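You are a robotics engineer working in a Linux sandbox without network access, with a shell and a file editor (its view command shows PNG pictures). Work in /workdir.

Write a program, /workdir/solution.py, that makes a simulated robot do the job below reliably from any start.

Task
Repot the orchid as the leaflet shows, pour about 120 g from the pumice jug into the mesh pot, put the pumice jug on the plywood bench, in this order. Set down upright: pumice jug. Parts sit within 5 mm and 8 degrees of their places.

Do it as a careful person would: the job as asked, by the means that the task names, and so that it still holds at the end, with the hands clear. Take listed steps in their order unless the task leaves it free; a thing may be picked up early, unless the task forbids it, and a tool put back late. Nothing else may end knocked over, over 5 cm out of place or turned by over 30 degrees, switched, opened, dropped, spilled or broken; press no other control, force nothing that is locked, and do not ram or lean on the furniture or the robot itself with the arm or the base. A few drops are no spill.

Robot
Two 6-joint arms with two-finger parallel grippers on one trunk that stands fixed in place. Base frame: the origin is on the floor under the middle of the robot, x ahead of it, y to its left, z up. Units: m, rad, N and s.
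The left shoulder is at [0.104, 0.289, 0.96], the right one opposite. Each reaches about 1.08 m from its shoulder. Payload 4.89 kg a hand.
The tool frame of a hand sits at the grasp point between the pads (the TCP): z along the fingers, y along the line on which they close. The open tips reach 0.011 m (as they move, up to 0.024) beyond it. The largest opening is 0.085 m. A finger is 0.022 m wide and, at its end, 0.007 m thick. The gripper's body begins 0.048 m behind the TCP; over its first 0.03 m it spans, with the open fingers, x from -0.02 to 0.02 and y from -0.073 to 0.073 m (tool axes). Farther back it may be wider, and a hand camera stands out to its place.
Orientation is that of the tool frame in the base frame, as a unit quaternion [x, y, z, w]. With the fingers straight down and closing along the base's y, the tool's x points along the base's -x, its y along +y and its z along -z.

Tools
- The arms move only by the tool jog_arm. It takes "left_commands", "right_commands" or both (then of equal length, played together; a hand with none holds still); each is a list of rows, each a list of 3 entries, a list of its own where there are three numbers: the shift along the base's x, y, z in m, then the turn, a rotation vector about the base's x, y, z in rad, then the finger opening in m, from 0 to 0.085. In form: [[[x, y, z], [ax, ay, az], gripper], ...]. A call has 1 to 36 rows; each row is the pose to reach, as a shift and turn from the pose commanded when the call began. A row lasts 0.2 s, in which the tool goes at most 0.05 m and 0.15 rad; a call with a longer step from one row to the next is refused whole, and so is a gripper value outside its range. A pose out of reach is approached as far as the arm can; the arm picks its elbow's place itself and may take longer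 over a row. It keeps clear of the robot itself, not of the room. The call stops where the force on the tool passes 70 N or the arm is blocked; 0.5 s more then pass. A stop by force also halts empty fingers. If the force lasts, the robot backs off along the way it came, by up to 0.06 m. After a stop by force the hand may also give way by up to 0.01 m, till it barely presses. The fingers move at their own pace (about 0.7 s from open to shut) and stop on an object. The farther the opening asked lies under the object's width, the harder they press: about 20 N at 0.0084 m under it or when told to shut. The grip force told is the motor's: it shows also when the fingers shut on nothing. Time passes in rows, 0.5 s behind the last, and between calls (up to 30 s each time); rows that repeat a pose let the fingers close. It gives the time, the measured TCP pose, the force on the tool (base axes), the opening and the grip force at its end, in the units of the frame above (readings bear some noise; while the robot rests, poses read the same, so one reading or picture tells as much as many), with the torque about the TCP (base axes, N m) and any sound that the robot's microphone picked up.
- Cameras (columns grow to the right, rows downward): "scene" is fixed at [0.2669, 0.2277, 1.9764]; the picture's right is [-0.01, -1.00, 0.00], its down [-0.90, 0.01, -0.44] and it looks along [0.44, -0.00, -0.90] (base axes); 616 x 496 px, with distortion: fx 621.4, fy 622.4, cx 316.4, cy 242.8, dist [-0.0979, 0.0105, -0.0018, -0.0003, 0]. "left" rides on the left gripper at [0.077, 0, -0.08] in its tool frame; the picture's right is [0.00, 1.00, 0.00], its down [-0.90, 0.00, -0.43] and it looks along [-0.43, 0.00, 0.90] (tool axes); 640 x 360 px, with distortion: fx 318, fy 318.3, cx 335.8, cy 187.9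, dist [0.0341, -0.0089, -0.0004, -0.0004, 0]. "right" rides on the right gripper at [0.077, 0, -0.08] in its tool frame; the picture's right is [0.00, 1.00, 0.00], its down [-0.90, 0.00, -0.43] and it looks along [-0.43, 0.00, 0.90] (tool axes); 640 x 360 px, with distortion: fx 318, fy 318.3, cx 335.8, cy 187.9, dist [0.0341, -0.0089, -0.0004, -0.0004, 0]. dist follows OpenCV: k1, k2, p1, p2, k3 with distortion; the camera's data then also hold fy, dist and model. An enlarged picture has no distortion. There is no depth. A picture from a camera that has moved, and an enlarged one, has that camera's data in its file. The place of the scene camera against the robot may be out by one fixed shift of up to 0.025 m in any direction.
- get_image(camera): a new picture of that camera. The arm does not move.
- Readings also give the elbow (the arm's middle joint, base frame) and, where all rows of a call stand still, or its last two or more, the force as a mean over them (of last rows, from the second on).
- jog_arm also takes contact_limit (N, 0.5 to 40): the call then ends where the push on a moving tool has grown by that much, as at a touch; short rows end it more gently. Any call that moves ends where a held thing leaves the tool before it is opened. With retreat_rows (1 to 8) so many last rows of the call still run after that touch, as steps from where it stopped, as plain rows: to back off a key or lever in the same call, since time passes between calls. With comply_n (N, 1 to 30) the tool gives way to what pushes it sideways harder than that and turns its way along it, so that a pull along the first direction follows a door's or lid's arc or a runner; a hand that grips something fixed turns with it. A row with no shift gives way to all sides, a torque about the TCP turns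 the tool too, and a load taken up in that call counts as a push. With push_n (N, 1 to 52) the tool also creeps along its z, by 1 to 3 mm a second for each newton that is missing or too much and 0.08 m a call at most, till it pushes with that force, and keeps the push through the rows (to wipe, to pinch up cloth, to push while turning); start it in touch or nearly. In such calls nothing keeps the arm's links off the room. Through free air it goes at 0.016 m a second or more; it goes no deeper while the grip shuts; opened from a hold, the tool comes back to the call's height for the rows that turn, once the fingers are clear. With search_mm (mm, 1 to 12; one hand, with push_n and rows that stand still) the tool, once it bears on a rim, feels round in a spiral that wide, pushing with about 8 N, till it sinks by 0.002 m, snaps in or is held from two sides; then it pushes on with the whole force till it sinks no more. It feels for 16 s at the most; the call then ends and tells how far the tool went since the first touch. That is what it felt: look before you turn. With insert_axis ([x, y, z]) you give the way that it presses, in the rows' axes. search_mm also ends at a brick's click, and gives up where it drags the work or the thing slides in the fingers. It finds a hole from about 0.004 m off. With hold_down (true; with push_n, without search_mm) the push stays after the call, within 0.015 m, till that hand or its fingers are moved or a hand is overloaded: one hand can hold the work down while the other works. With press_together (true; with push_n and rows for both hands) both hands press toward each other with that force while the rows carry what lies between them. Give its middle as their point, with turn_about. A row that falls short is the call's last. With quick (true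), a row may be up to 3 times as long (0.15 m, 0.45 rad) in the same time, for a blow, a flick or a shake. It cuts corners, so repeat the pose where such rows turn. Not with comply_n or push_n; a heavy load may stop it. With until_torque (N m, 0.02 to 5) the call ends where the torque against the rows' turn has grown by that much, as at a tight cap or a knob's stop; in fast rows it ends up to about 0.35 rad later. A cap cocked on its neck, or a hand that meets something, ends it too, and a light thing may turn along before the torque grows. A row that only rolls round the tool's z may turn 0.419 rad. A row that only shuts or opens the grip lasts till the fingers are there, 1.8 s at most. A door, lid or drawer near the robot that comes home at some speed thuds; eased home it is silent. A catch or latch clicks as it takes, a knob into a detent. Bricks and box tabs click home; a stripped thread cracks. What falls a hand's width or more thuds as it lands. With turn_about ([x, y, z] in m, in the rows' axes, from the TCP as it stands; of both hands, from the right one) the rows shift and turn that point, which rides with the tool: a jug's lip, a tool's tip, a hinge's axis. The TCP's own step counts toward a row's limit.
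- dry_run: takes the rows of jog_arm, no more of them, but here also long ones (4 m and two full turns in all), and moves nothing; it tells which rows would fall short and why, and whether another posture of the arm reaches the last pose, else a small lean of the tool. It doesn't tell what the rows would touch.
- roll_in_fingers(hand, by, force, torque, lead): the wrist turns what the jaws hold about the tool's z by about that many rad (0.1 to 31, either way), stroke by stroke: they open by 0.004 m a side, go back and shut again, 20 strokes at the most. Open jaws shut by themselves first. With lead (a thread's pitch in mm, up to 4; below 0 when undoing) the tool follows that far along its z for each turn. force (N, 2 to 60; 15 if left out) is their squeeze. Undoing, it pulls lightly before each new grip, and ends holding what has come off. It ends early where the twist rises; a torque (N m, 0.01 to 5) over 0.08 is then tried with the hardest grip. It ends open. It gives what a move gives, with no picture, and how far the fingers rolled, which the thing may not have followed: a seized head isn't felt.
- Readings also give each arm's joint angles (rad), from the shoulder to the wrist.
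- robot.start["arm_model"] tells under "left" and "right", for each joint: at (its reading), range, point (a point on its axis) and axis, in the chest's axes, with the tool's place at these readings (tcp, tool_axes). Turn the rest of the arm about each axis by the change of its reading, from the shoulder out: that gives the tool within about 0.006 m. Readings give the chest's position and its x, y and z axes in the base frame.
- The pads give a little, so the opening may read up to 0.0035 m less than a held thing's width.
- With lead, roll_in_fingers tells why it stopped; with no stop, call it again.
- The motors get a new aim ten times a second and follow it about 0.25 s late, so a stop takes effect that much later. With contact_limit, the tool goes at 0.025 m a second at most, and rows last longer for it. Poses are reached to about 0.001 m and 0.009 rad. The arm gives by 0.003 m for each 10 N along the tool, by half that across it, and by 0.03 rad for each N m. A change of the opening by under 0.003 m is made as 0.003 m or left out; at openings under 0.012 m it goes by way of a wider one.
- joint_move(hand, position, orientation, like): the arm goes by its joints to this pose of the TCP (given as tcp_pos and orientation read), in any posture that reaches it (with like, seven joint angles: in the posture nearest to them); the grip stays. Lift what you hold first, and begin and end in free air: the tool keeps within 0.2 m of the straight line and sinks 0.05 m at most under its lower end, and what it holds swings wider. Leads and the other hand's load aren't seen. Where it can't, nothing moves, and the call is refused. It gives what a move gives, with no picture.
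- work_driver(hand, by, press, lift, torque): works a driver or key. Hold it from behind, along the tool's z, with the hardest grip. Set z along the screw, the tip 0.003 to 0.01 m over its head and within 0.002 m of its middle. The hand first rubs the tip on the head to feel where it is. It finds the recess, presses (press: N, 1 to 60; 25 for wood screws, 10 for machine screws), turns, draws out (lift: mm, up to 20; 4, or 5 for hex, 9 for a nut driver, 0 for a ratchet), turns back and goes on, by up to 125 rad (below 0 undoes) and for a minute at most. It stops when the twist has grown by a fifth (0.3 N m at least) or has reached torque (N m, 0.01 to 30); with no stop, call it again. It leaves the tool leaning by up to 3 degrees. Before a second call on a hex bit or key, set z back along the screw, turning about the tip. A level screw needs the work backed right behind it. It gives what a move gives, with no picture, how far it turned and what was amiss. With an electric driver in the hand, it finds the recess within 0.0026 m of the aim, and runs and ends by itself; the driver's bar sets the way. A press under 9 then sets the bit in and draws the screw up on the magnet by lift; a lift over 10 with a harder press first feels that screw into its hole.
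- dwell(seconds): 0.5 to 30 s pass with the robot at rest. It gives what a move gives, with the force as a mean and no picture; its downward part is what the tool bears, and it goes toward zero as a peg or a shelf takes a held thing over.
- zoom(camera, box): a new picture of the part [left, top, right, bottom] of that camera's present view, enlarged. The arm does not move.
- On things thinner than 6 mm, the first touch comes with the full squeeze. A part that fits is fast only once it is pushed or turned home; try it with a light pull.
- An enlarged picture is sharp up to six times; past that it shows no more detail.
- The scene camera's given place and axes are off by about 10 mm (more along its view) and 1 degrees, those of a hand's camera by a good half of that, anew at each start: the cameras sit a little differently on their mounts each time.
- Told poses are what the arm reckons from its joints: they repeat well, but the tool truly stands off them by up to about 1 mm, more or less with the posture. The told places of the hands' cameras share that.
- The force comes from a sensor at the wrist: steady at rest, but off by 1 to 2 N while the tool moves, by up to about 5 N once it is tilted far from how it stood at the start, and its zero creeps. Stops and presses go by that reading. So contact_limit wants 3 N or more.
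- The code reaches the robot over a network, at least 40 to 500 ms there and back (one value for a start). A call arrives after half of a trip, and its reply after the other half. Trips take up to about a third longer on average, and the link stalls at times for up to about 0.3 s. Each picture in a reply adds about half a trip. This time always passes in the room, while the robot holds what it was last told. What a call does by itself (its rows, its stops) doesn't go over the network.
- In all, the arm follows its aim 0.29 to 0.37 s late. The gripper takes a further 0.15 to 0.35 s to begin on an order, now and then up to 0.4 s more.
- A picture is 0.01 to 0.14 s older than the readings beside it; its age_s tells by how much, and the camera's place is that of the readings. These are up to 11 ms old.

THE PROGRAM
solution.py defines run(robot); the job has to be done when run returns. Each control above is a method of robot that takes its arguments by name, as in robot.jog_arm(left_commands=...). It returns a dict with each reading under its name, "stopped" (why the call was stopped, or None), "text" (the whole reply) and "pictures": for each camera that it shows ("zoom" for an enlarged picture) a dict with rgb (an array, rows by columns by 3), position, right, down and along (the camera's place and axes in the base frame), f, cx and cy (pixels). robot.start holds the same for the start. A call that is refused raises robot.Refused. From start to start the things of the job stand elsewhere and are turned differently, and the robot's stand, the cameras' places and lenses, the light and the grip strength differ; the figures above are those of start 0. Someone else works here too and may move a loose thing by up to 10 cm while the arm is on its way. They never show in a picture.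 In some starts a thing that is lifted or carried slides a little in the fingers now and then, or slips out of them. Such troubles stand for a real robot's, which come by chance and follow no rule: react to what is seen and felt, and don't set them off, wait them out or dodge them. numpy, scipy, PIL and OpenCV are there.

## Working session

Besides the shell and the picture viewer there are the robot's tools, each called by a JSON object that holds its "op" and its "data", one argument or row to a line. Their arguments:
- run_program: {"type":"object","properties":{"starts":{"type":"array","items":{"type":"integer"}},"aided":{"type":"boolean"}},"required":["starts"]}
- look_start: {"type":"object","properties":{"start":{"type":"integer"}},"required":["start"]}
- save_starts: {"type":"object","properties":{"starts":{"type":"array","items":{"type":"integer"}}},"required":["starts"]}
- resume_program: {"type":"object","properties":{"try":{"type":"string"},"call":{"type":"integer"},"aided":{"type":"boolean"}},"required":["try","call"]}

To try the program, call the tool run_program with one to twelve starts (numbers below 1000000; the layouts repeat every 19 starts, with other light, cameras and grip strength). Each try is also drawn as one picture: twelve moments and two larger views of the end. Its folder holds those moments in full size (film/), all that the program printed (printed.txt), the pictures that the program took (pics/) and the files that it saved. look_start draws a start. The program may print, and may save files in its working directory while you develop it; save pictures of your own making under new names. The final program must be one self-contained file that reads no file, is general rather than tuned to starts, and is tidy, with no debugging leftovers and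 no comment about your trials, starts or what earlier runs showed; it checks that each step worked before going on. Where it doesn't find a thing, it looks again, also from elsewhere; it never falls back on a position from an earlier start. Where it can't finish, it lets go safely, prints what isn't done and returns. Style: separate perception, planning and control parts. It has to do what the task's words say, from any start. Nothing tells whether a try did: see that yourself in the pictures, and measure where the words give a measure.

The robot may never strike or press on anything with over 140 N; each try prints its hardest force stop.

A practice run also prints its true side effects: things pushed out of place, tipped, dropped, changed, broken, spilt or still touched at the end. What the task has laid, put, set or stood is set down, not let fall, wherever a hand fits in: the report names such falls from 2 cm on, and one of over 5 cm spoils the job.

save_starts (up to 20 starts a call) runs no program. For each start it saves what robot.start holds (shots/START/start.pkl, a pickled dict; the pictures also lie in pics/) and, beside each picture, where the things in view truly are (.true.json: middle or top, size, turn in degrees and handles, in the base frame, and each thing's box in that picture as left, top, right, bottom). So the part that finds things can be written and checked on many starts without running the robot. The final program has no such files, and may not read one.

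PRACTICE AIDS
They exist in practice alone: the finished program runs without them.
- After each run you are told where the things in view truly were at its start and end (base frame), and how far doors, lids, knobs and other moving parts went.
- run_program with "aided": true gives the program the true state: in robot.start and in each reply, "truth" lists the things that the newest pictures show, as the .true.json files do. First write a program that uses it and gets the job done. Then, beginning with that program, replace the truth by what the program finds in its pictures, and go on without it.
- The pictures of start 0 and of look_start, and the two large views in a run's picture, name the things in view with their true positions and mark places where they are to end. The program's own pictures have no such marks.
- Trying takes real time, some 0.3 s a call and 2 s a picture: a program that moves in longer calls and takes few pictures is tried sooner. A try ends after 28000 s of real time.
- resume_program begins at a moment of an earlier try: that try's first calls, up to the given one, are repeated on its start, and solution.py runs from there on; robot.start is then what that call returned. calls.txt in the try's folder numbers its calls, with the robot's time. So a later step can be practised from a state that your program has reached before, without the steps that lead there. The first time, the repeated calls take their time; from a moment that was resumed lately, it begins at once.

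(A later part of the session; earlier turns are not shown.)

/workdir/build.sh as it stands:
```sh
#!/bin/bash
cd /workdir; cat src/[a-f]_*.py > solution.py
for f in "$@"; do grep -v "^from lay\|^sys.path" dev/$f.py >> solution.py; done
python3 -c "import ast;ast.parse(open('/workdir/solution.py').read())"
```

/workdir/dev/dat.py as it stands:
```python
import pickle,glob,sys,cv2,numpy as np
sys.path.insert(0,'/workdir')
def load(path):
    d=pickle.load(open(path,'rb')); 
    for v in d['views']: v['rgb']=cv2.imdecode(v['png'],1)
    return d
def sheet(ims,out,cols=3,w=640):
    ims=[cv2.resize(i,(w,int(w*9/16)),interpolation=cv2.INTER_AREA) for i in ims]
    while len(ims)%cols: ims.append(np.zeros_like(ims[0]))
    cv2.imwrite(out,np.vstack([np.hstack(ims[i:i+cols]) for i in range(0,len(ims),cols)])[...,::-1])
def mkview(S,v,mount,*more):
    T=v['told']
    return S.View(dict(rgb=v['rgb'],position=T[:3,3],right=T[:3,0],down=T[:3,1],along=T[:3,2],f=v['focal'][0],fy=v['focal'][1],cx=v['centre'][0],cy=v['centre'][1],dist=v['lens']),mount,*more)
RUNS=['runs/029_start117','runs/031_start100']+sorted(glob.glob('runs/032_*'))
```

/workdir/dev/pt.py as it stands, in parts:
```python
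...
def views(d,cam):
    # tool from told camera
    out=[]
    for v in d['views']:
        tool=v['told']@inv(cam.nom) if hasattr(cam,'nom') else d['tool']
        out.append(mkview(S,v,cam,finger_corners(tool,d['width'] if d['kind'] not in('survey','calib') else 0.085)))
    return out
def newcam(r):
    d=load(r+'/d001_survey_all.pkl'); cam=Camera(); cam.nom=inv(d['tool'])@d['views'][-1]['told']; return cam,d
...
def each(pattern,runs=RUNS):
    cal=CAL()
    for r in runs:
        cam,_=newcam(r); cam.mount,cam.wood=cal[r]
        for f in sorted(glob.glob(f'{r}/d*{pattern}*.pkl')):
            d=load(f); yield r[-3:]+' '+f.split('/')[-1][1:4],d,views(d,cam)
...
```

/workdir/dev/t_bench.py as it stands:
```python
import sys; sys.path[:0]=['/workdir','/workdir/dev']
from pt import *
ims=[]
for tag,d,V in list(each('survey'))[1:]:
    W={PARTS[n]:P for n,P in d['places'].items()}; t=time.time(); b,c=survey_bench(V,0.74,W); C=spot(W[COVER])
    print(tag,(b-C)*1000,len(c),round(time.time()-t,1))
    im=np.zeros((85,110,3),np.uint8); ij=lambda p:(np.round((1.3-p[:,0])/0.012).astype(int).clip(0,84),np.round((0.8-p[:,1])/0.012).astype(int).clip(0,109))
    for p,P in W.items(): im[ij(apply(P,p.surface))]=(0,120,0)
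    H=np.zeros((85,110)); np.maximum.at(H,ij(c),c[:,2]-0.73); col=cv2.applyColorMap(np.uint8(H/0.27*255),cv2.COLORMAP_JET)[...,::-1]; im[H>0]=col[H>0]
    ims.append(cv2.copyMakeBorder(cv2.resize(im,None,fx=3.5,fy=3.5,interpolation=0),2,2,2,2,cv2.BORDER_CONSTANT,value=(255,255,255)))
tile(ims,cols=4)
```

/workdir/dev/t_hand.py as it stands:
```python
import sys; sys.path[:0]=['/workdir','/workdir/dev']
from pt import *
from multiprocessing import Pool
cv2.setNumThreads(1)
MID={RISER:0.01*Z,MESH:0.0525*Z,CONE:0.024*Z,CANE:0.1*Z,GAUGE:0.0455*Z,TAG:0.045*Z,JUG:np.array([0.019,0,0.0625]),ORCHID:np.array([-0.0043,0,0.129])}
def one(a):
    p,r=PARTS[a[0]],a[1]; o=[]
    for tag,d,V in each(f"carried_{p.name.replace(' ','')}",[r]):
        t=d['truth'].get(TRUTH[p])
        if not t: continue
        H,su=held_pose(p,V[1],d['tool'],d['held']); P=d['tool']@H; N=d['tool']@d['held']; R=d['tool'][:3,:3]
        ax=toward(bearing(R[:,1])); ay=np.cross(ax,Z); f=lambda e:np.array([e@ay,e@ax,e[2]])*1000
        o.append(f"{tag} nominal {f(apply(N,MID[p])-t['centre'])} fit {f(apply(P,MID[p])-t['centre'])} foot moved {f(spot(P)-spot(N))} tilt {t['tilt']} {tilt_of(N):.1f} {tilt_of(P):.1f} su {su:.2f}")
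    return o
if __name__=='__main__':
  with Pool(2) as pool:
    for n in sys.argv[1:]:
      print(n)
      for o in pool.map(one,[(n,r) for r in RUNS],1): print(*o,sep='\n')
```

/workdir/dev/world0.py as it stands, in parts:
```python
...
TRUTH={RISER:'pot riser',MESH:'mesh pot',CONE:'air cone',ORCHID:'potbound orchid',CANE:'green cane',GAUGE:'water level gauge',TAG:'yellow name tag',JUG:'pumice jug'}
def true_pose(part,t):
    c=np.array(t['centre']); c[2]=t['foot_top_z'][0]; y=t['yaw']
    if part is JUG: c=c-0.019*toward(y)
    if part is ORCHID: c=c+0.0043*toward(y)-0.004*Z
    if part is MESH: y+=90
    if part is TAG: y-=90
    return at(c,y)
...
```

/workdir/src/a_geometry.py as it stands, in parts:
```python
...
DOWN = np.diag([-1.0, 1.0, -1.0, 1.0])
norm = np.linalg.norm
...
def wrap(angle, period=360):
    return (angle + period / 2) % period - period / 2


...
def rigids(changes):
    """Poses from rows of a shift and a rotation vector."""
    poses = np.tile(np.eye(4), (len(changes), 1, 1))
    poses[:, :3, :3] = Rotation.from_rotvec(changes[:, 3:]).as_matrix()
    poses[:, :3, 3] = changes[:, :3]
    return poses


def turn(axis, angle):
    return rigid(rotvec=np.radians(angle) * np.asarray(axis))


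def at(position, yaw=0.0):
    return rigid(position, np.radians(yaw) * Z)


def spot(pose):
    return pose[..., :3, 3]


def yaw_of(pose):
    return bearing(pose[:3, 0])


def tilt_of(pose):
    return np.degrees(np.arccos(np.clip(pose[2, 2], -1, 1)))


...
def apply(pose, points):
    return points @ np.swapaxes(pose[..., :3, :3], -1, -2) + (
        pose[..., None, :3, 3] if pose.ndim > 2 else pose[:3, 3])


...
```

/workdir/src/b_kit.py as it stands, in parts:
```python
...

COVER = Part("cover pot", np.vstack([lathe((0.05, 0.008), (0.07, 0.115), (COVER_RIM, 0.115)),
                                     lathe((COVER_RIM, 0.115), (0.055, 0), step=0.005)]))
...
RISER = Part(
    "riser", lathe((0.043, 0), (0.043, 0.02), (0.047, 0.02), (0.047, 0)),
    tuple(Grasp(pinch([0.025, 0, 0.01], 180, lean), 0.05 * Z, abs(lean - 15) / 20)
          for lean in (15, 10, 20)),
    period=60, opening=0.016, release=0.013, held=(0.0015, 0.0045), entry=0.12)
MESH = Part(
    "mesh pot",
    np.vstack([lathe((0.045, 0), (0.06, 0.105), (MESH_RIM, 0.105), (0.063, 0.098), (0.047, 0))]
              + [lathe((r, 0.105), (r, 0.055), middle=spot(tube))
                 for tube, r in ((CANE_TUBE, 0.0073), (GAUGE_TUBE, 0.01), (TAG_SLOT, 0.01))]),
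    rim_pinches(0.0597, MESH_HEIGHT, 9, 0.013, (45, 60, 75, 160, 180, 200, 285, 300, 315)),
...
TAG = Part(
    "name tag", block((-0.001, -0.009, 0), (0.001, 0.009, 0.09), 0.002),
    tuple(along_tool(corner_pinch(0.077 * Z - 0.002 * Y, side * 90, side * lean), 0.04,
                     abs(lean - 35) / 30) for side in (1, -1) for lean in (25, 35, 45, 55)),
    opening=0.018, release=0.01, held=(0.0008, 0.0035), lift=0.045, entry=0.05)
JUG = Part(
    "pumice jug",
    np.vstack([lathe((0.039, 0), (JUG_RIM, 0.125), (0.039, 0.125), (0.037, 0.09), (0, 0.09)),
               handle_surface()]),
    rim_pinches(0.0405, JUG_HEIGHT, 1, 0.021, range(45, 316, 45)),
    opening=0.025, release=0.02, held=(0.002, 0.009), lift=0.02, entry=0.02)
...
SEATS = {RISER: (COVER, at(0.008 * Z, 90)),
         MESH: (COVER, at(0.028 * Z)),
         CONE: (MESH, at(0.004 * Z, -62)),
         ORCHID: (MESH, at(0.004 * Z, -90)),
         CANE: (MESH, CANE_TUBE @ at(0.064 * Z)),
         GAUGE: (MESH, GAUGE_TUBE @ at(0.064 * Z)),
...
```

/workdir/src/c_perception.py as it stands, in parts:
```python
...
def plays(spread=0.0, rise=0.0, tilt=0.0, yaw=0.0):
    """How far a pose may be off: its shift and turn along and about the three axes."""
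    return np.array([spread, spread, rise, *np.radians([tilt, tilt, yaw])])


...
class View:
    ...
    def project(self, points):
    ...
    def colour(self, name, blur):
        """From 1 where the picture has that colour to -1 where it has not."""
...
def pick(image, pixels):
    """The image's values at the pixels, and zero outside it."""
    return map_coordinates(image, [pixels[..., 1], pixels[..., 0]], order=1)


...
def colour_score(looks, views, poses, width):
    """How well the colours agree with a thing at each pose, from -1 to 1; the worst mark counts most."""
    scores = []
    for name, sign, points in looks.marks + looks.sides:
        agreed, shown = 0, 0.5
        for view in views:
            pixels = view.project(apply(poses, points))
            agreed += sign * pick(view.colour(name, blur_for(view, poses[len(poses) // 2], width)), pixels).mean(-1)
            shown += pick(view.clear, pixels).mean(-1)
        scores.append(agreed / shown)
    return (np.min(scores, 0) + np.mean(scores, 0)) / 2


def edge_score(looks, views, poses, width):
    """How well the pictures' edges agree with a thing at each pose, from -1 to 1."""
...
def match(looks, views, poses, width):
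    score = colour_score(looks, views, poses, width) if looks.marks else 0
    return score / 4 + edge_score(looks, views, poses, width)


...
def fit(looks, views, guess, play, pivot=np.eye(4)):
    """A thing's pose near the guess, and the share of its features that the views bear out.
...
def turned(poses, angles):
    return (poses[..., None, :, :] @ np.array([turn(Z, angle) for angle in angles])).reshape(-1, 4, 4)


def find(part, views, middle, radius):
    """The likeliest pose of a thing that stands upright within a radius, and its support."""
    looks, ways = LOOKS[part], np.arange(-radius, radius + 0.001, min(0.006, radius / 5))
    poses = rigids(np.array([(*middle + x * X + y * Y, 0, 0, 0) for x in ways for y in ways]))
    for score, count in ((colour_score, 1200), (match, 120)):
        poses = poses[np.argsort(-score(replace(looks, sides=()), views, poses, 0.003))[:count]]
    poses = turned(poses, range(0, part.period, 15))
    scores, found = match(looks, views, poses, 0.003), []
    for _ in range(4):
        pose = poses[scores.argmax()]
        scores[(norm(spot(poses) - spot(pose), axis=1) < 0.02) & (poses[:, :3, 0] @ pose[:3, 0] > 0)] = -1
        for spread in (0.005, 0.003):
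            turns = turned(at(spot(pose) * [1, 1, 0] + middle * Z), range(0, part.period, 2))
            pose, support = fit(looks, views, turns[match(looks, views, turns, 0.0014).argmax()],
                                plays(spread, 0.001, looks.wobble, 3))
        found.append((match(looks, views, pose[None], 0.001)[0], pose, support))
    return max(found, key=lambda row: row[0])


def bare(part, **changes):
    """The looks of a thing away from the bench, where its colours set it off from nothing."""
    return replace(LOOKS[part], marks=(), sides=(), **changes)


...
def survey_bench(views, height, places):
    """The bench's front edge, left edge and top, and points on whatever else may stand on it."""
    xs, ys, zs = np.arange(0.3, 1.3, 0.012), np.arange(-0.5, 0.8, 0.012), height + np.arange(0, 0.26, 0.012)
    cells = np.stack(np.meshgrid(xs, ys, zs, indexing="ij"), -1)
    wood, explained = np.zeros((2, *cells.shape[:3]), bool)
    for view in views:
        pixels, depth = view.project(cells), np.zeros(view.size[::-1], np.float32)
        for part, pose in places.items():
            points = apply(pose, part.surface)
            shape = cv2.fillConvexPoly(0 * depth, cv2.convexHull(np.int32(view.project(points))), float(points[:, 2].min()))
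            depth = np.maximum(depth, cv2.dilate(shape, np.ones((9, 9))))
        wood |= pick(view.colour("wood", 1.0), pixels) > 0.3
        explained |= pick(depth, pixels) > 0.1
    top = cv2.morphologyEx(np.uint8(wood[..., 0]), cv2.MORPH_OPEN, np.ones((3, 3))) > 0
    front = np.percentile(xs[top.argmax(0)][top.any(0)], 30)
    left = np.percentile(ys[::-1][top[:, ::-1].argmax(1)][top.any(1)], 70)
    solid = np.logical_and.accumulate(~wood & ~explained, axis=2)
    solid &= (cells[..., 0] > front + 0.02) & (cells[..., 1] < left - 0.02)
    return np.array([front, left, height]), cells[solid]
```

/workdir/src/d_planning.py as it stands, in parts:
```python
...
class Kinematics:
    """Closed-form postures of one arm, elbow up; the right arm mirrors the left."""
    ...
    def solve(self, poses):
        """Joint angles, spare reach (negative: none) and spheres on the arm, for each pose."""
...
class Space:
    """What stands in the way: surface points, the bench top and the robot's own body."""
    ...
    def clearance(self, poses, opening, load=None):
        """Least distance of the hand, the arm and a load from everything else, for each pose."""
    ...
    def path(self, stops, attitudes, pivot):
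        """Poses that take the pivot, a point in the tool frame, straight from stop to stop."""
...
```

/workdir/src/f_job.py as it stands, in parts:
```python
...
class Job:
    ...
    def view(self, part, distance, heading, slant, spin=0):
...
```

View /tmp/a.png

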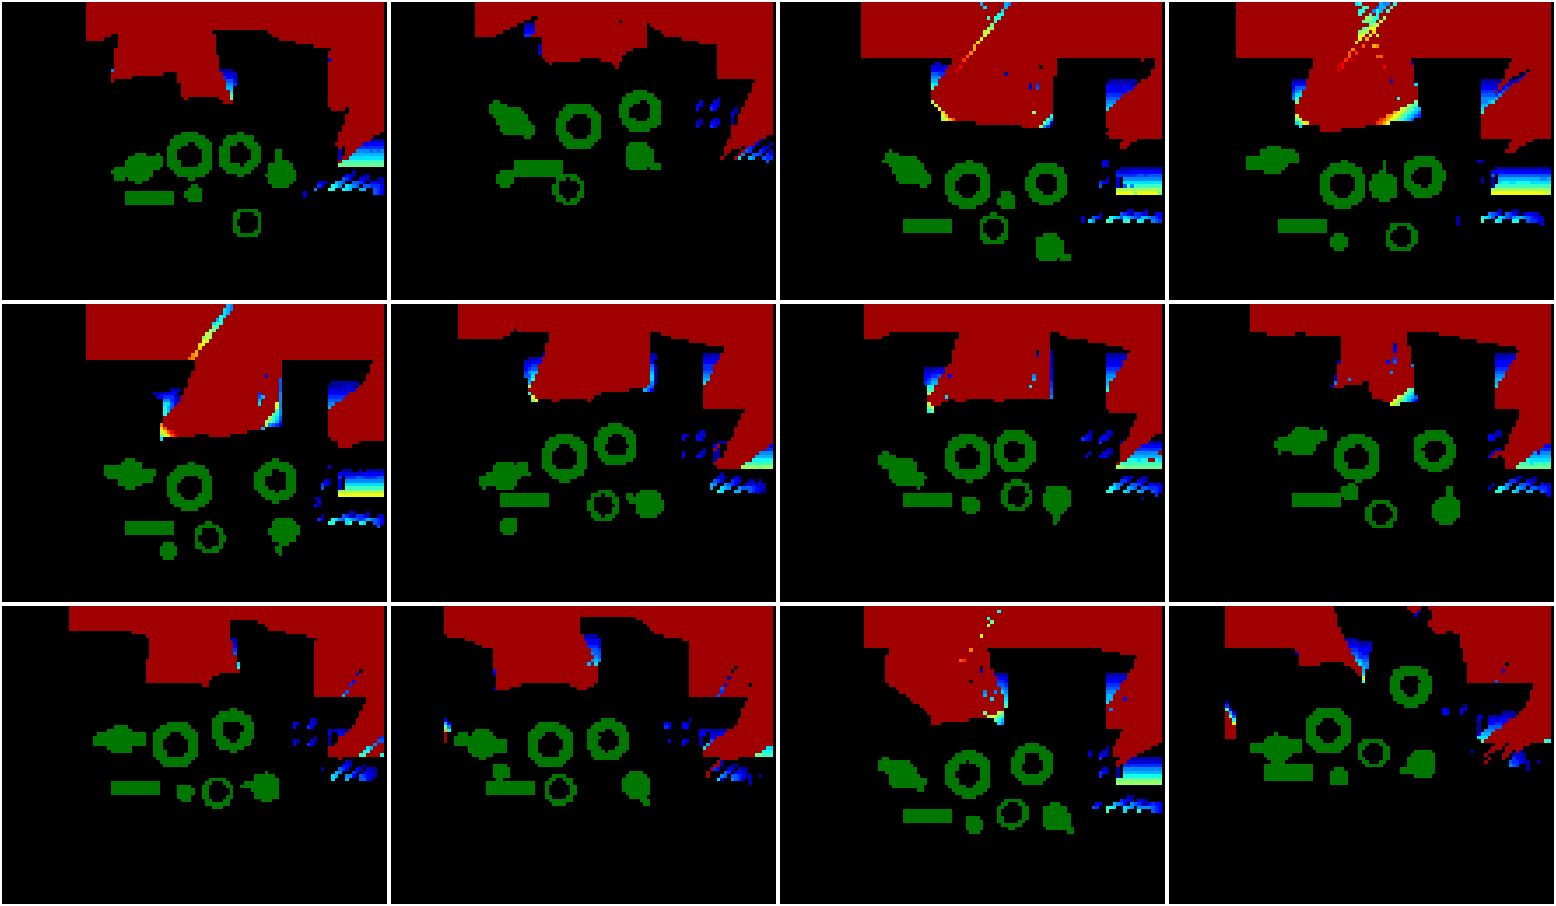

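```bash
cd /workdir; python3 - <<'E'
s=open('src/c_perception.py').read()
a=s.index("        pixels, depth = view.project(cells)"); b=s.index("    top = cv2.morphologyEx")
s=s[:a]+'''        pixels, eye = view.project(cells), spot(view.pose)
        depth = np.zeros(view.size[::-1], np.float32)
        for part, pose in places.items():
            points = apply(pose, part.surface)
            shape = cv2.fillConvexPoly(0 * depth, cv2.convexHull(np.int32(view.project(points))),
                                       norm(points - eye, axis=1).max() + 0.01)
            depth = np.maximum(depth, cv2.dilate(shape, np.ones((9, 9))))
        wood |= pick(view.colour("wood", 1.0), pixels) > 0.3
        explained |= pick(depth, pixels) > norm(cells - eye, axis=-1)
'''+s[b:]
open('src/c_perception.py','w').write(s)
E
./build.sh world0; export OMP_NUM_THREADS=1; python3 dev/t_bench.py >/dev/null
cat > dev/t_cov.py <<'E'
import sys; sys.path[:0]=['/workdir','/workdir/dev']
from pt import *
start=pickle.load(open(glob.glob('shots/*/start.pkl')[0],'rb')); K=Kinematics(start,'left')
cam,d=newcam('runs/032_start103'); v=views(d,cam)[0]; clear=v.clear
G=np.array([(x,y,z) for x in np.arange(0.44,1.13,0.04) for y in np.arange(-0.26,0.63,0.04) for z in (0.74,0.86) if x<1.0 or y<0.3 or z<0.8]+[(x,y,0.97) for x in np.arange(0.55,0.95,0.04) for y in np.arange(0.33,0.55,0.04)])
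sp=Space(K,np.array([0.3,0.53,1.02]),[np.zeros((1,3))]); rg=np.random.default_rng(0); C=[]
mk=lambda c:at(c[:3],c[3])@turn(Y,c[4])@DOWN
for x,y,z,yaw,pit in product(np.arange(0.45,0.96,0.05),np.arange(-0.15,0.46,0.05),(1.15,1.2),range(-90,91,30),(-20,0,20)):
    c=(round(x,2),round(y,2),z,yaw,pit); T=mk(c)
    if K.solve(T)[1]<0.03 or sp.clearance(T[None],0.085)[0]<0.025: continue
    v.told=T@cam.nom; vis=pick(clear,v.project(G))>0.5; r=G-spot(v.told); dist=norm(r,axis=1); vis&=dist<0.72
    C.append((c,vis,(r/dist[:,None]).astype(np.float32)))
print(len(C))
def score(ks):
    vis=np.array([C[k][1] for k in ks]); n=vis.sum(0); m=sum(C[k][2]*C[k][1][:,None] for k in ks)/np.maximum(n,1)[:,None]
    return np.mean(np.array([-3,0,1.5,2.2,2.5,2.6,2.7])[n]+np.minimum(1,(1-norm(m,axis=1))*(n>0)/0.06))+0.004*np.std([C[k][0][4] for k in ks]),np.bincount(n,minlength=7)
for N in (5,6):
  best=None
  for rep in range(2):
    ks=list(rg.integers(len(C),size=N))
    for it in range(3):
        for j in range(N): ks[j]=max(list(rg.integers(len(C),size=1500))+[ks[j]],key=lambda k:score(ks[:j]+[k]+ks[j+1:])[0])
    print(N,score(ks),[tuple(float(u) for u in C[k][0]) for k in ks],flush=True)
E
python3 dev/t_cov.py
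```

```text
2744
5 (np.float64(2.618624116562282), array([  5,  88, 273, 430,  62,   3,   0])) [(0.8, 0.15, 1.15, -90.0, -20.0), (0.75, 0.4, 1.2, -90.0, 20.0), (0.7, -0.05, 1.2, 90.0, 20.0), (0.55, 0.2, 1.2, 0.0, 0.0), (0.65, 0.15, 1.15, 60.0, -20.0)]
5 (np.float64(2.64697382194488), array([  1,  79, 341, 379,  49,  12,   0])) [(0.7, 0.2, 1.15, 60.0, -20.0), (0.7, -0.05, 1.2, 90.0, 20.0), (0.75, 0.4, 1.2, -90.0, 20.0), (0.5, 0.2, 1.2, 0.0, 0.0), (0.8, 0.25, 1.15, -90.0, -20.0)]
6 (np.float64(2.990470525951743), array([  1,  20, 225, 378, 220,  17,   0])) [(0.8, 0.45, 1.2, -90.0, 20.0), (0.7, -0.05, 1.2, 90.0, 20.0), (0.7, 0.2, 1.15, 60.0, -20.0), (0.75, 0.35, 1.2, -60.0, 0.0), (0.5, 0.2, 1.2, 0.0, 0.0), (0.8, 0.15, 1.15, -90.0, -20.0)]
6 (np.float64(2.960635507280705), array([  1,  29, 229, 351, 228,  23,   0])) [(0.65, 0.2, 1.15, 60.0, -20.0), (0.7, 0.35, 1.2, -60.0, 0.0), (0.8, 0.15, 1.15, -90.0, -20.0), (0.8, 0.45, 1.2, -90.0, 20.0), (0.7, -0.05, 1.2, 90.0, 20.0), (0.5, 0.15, 1.2, 0.0, 0.0)]
```

View /tmp/a.png

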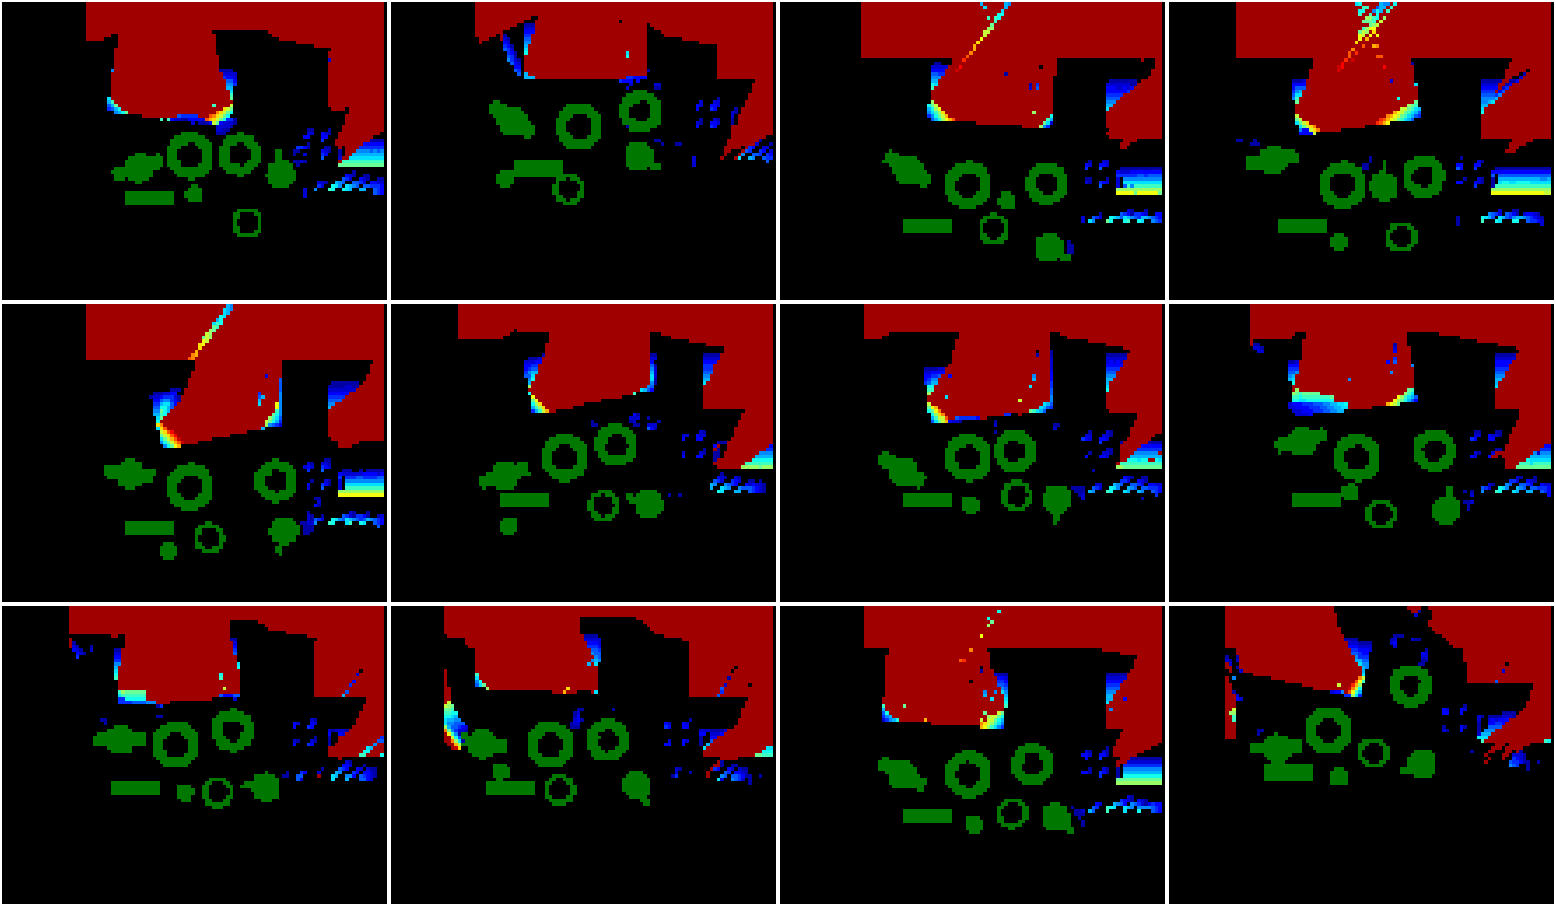

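```bash
cd /workdir; python3 - <<'E'
s=open('src/c_perception.py').read()
a=s.index('def find('); b=s.index('def bare(')
s=s[:a]+'''def find(looks, period, views, middle, radius):
    """The likeliest pose of a thing that stands upright within a radius, and its support."""
    ways = np.arange(-radius, radius + 0.001, min(0.006, radius / 4))
    poses = rigids(np.array([(*middle + x * X + y * Y, 0, 0, 0) for x in ways for y in ways]))
    for score, count in ((colour_score, 1200), (match, 120)):
        if len(poses) > count:
            poses = poses[np.argsort(-score(replace(looks, sides=()), views, poses, 0.003))[:count]]
    poses = turned(poses, range(0, period, 15))
    scores, found = match(looks, views, poses, 0.003), []
    for _ in range(4 if radius > 0.05 else 2):
        pose = poses[scores.argmax()]
        scores[(norm(spot(poses) - spot(pose), axis=1) < 0.02) & (poses[:, :3, 0] @ pose[:3, 0] > 0)] = -1
        for spread in (0.005, 0.003):
            turns = turned(at(spot(pose) * [1, 1, 0] + middle * Z), range(0, period, 2))
            pose, support = fit(looks, views, turns[match(looks, views, turns, 0.0014).argmax()],
                                plays(spread, 0.001, looks.wobble, 3))
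        found.append((match(looks, views, pose[None], 0.001)[0], pose, support))
    return max(found, key=lambda row: row[0])[1:]


'''+s[b:]
s=s.replace('''    score = colour_score(looks, views, poses, width) if looks.marks else 0
    return score / 4 + edge_score(looks, views, poses, width)''','''    return colour_score(looks, views, poses, width) / 4 + edge_score(looks, views, poses, width)''')
s=s.replace("    return (np.min(scores, 0) + np.mean(scores, 0)) / 2","    return (np.min(scores, 0) + np.mean(scores, 0)) / 2 if scores else np.zeros(len(poses))")
open('src/c_perception.py','w').write(s)
E
./build.sh world0
cat > dev/t_seat.py <<'E'
import sys; sys.path[:0]=['/workdir','/workdir/dev']
from pt import *
from t_hand import MID
from multiprocessing import Pool
cv2.setNumThreads(1)
def err(p,P,t): return np.r_[(apply(P,MID[p])-t['centre'])*1000,wrap(yaw_of(P)-yaw_of(true_pose(p,t)),p.period if p is not TAG else 180)*(p.period>15),tilt_of(P)-t['tilt']]
def one(r):
    o=[]
    for p in list(SEATS)+[JUG]:
      n=p.name.replace(' ','')
      for tag,d,V in each(f"look_{n}",[r]):
        t=d['truth'][TRUTH[p]]; T=true_pose(p,t)
        if T[2,3]<0.747 or p is JUG or norm((spot(T)-spot(d['places']['cover pot']))[:2])>0.07: continue
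        P,su=find(bare(p),p.period,V,spot(d['places'][p.name]),0.012); o.append((p.name,'seat',tag,err(p,P,t),su,t['tilt']))
        if p not in (RISER,MESH):
            tm=d['truth']['mesh pot']; P,su=fit(bare(MESH),V,d['places']['mesh pot'],plays(0.002,0.001,0,2)); o.append((p.name,'mesh in look',tag,err(MESH,P,tm),su,0))
      for tag,d,V in each(f"near_{n}",[r]):
        t=d['truth'][TRUTH[p]]; G=d['places'][p.name]; moved=norm((spot(true_pose(p,t))-spot(G))[:2])>0.012
        P,su=fit(bare(p),V,G,plays(0.0015,0.0005,0,1.5)); o.append((p.name,'near moved' if moved else 'near',tag,err(p,P,t),su,0))
      for tag,d,V in each(f"carried_{n}",[r]) if p is not JUG else ():
        h=SEATS[p][0]; G=d['places'][h.name]; P,su=fit(bare(h),V[:1],G,plays(0.002,0.0005,0,2)); P2,su2=fit(bare(h),V[1:],G,plays(0.002,0.0005,0,2))
        for k,Q,s in (('host wide',P,su),('host zoom',P2,su2)): o.append((p.name,k,tag,err(MESH,Q,d['truth']['mesh pot']) if h is MESH else np.r_[(spot(Q)-spot(G))*1000,0,0],s,0))
    return o
with Pool(2) as pool: R=sum(pool.map(one,RUNS,1),[])
pickle.dump(R,open('/tmp/R.pkl','wb'))
for key in dict.fromkeys((a,b) for a,b,*_ in R):
    Q=[x for x in R if x[:2]==key]; e=np.array([x[3] for x in Q]); su=np.array([x[4] for x in Q])
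    print(f'{key[0]:10s} {key[1]:13s} n {len(Q):2d} mean {e.mean(0)} max {abs(e).max(0)} su {su.min():.2f} {np.median(su):.2f} {su.max():.2f} tilt {max(x[5] for x in Q)}')
E
OMP_NUM_THREADS=1 python3 dev/t_seat.py; grep -h "cane PLACED\|gauge PLACED" runs/032*/log.txt | head -12
```

```text
riser      seat          n 13 mean [-0.1  0.3  0.3  0.1  0. ] max [1.4 1.8 1.2 0.4 0. ] su 0.83 0.85 0.88 tilt 0
riser      near moved    n  1 mean [-51.8 -12.   -0.1   5.9   0. ] max [51.8 12.   0.1  5.9  0. ] su 0.05 0.05 0.05 tilt 0
riser      near          n 13 mean [-0.1  0.3  0.2  0.   0. ] max [1.2 1.8 0.7 0.5 0. ] su 0.87 0.89 0.93 tilt 0
riser      host wide     n 13 mean [-0.3  0.2  0.4  0.   0. ] max [1.  1.5 1.1 0.  0. ] su 0.87 0.96 1.00 tilt 0
riser      host zoom     n 13 mean [-0.2  0.3  0.5  0.   0. ] max [0.9 1.5 1.2 0.  0. ] su 0.91 1.00 1.00 tilt 0
mesh pot   seat          n 14 mean [-0.1  0.2 -0.2  0.3  0. ] max [1.  1.7 1.5 0.8 0. ] su 0.76 0.82 0.84 tilt 0
mesh pot   near          n 14 mean [ 0.   0.3 -0.3  0.2  0. ] max [1.2 1.5 1.9 0.7 0. ] su 0.74 0.89 0.94 tilt 0
mesh pot   host wide     n 14 mean [ 0.2  0.4 -0.1  0.   0. ] max [0.9 2.4 0.6 0.  0. ] su 0.51 0.71 0.82 tilt 0
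mesh pot   host zoom     n 14 mean [0.3 0.4 0.  0.  0. ] max [2.8 2.9 1.  0.  0. ] su 0.48 0.70 0.79 tilt 0
air cone   seat          n 13 mean [0.1 0.1 0.9 0.  0. ] max [1.3 1.4 1.4 0.  0. ] su 0.77 0.95 1.00 tilt 0
air cone   mesh in look  n 13 mean [ 0.   0.1  0.2 -0.1  0. ] max [1.2 1.2 1.4 0.5 0. ] su 0.62 0.80 0.91 tilt 0
air cone   near          n 14 mean [0.2 0.1 0.3 0.  0. ] max [1.2 1.3 0.6 0.  0. ] su 0.77 0.88 1.00 tilt 0
air cone   host wide     n 14 mean [ 0.1  0.4 -0.1 -0.1  0. ] max [1.4 2.3 1.1 0.6 0. ] su 0.68 0.78 0.91 tilt 0
air cone   host zoom     n 14 mean [ 0.1  0.4 -0.1 -0.1  0. ] max [1.  2.1 1.1 0.5 0. ] su 0.00 0.83 0.88 tilt 0
orchid     seat          n 13 mean [-0.  -0.1 -0.3  0.1  0.2] max [1.2 1.5 1.7 0.4 0.4] su 0.77 0.82 0.87 tilt 0
orchid     mesh in look  n 13 mean [ 0.2  0.1 -0.4  0.1  0. ] max [0.9 1.8 1.7 0.6 0. ] su 0.51 0.64 0.72 tilt 0
orchid     near          n 15 mean [-0.2  0.6 -0.1 -0.   0. ] max [1.  1.7 0.1 0.5 0. ] su 0.60 0.67 0.76 tilt 0
orchid     host wide     n 13 mean [-0.4  0.8 -0.6 -2.   0. ] max [2.2 7.5 0.9 5.6 0. ] su 0.24 0.36 0.47 tilt 0
orchid     host zoom     n 13 mean [-0.4  0.8 -0.6 -1.9  0. ] max [2.7 7.5 1.  5.3 0. ] su 0.30 0.39 0.52 tilt 0
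cane       seat          n 13 mean [-0.1 -0.6  0.1  0.   0.1] max [1.5 2.2 0.9 0.  1.1] su 0.85 0.94 0.96 tilt 2
cane       mesh in look  n 13 mean [-0.2  0.1 -0.4 -0.2  0. ] max [0.9 1.8 1.3 0.7 0. ] su 0.57 0.71 0.77 tilt 0
cane       near          n 13 mean [-1.2  0.2 -0.1  0.   0.6] max [2.3 1.7 0.4 0.  0.8] su 0.64 0.88 0.93 tilt 0
cane       host wide     n 13 mean [ 0.1  0.2 -0.4  0.5  0. ] max [4.  1.9 0.9 4.3 0. ] su 0.27 0.48 0.62 tilt 0
cane       host zoom     n 13 mean [ 0.3  0.9 -0.5  0.5  0. ] max [3.  3.  0.6 3.9 0. ] su 0.32 0.53 0.75 tilt 0
gauge      seat          n 13 mean [0.  0.3 0.8 0.  0.1] max [1.1 1.2 1.4 0.  0.5] su 0.79 0.83 0.90 tilt 0
gauge      mesh in look  n 13 mean [-0.   0.3 -0.1 -0.   0. ] max [0.7 1.8 1.5 0.7 0. ] su 0.68 0.72 0.76 tilt 0
gauge      near          n 13 mean [0.  0.1 0.6 0.  0. ] max [1.9 1.5 0.8 0.  0. ] su 0.88 0.93 0.95 tilt 0
gauge      host wide     n 13 mean [-0.5  0.2 -0.4  0.   0. ] max [1.5 1.9 1.2 0.5 0. ] su 0.58 0.68 0.76 tilt 0
gauge      host zoom     n 13 mean [-0.3  0.3 -0.4  0.3  0. ] max [1.3 1.8 1.3 0.8 0. ] su 0.64 0.73 0.87 tilt 0
name tag   seat          n 13 mean [0.1 0.8 0.1 1.2 0.2] max [1.8 2.1 1.4 8.1 0.9] su 0.64 0.89 0.94 tilt 2
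name tag   mesh in look  n 13 mean [ 0.1  0.2 -0.3 -0.3  0. ] max [0.7 1.7 1.4 0.7 0. ] su 0.67 0.70 0.76 tilt 0
name tag   near          n 14 mean [-0.3 -0.5 -0.  -0.3 -1.1] max [1.6 2.  0.2 3.3 2. ] su 0.66 0.83 0.95 tilt 0
name tag   host wide     n 13 mean [-0.2 -0.2 -0.6 -0.2  0. ] max [1.8 1.2 1.6 2.1 0. ] su 0.48 0.68 0.74 tilt 0
name tag   host zoom     n 13 mean [-0.3  0.1 -0.4 -0.8  0. ] max [2.6 3.3 0.9 3.3 0. ] su 0.30 0.70 0.78 tilt 0
pumice jug near          n 20 mean [ 0.1  0.7 -0.2 -0.6  0. ] max [1.8 2.7 1.1 3.4 0. ] su 0.46 0.68 0.85 tilt 0
air cone   near moved    n  1 mean [52. 83.  0.  0.  0.] max [52. 83.  0.  0.  0.] su 0.00 0.00 0.00 tilt 0
mesh pot   near moved    n  1 mean [69.3 -9.5 -0.1 -0.5  0. ] max [69.3  9.5  0.1  0.5  0. ] su 0.36 0.36 0.36 tilt 0
cane PLACED err [ 1.  -0.4  0. ] tilt 0 t 405
gauge PLACED err [-0.5 -0.  -0. ] yaw -6 tilt 0 t 475
cane PLACED err [-3.  -0.6  0. ] tilt 2 t 330
gauge PLACED err [ 0.7 -1.6 -0. ] yaw 0 tilt 0 t 404
cane PLACED err [0.  0.2 0. ] tilt 0 t 342
gauge PLACED err [ 0.4  0.1 -0. ] yaw 0 tilt 0 t 417
cane PLACED err [-0.  1.  0.] tilt 0 t 395
gauge PLACED err [ 0.1 -0.3 -0. ] yaw 0 tilt 0 t 479
cane PLACED err [-2.   0.2  0. ] tilt 2 t 338
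gauge PLACED err [-0.6  0.1 -0. ] yaw 2 tilt 0 t 416
cane PLACED err [-1.9  0.5  0. ] tilt 1 t 367
gauge PLACED err [ 0.  -0.2 -0. ] yaw -3 tilt 0 t 446
```

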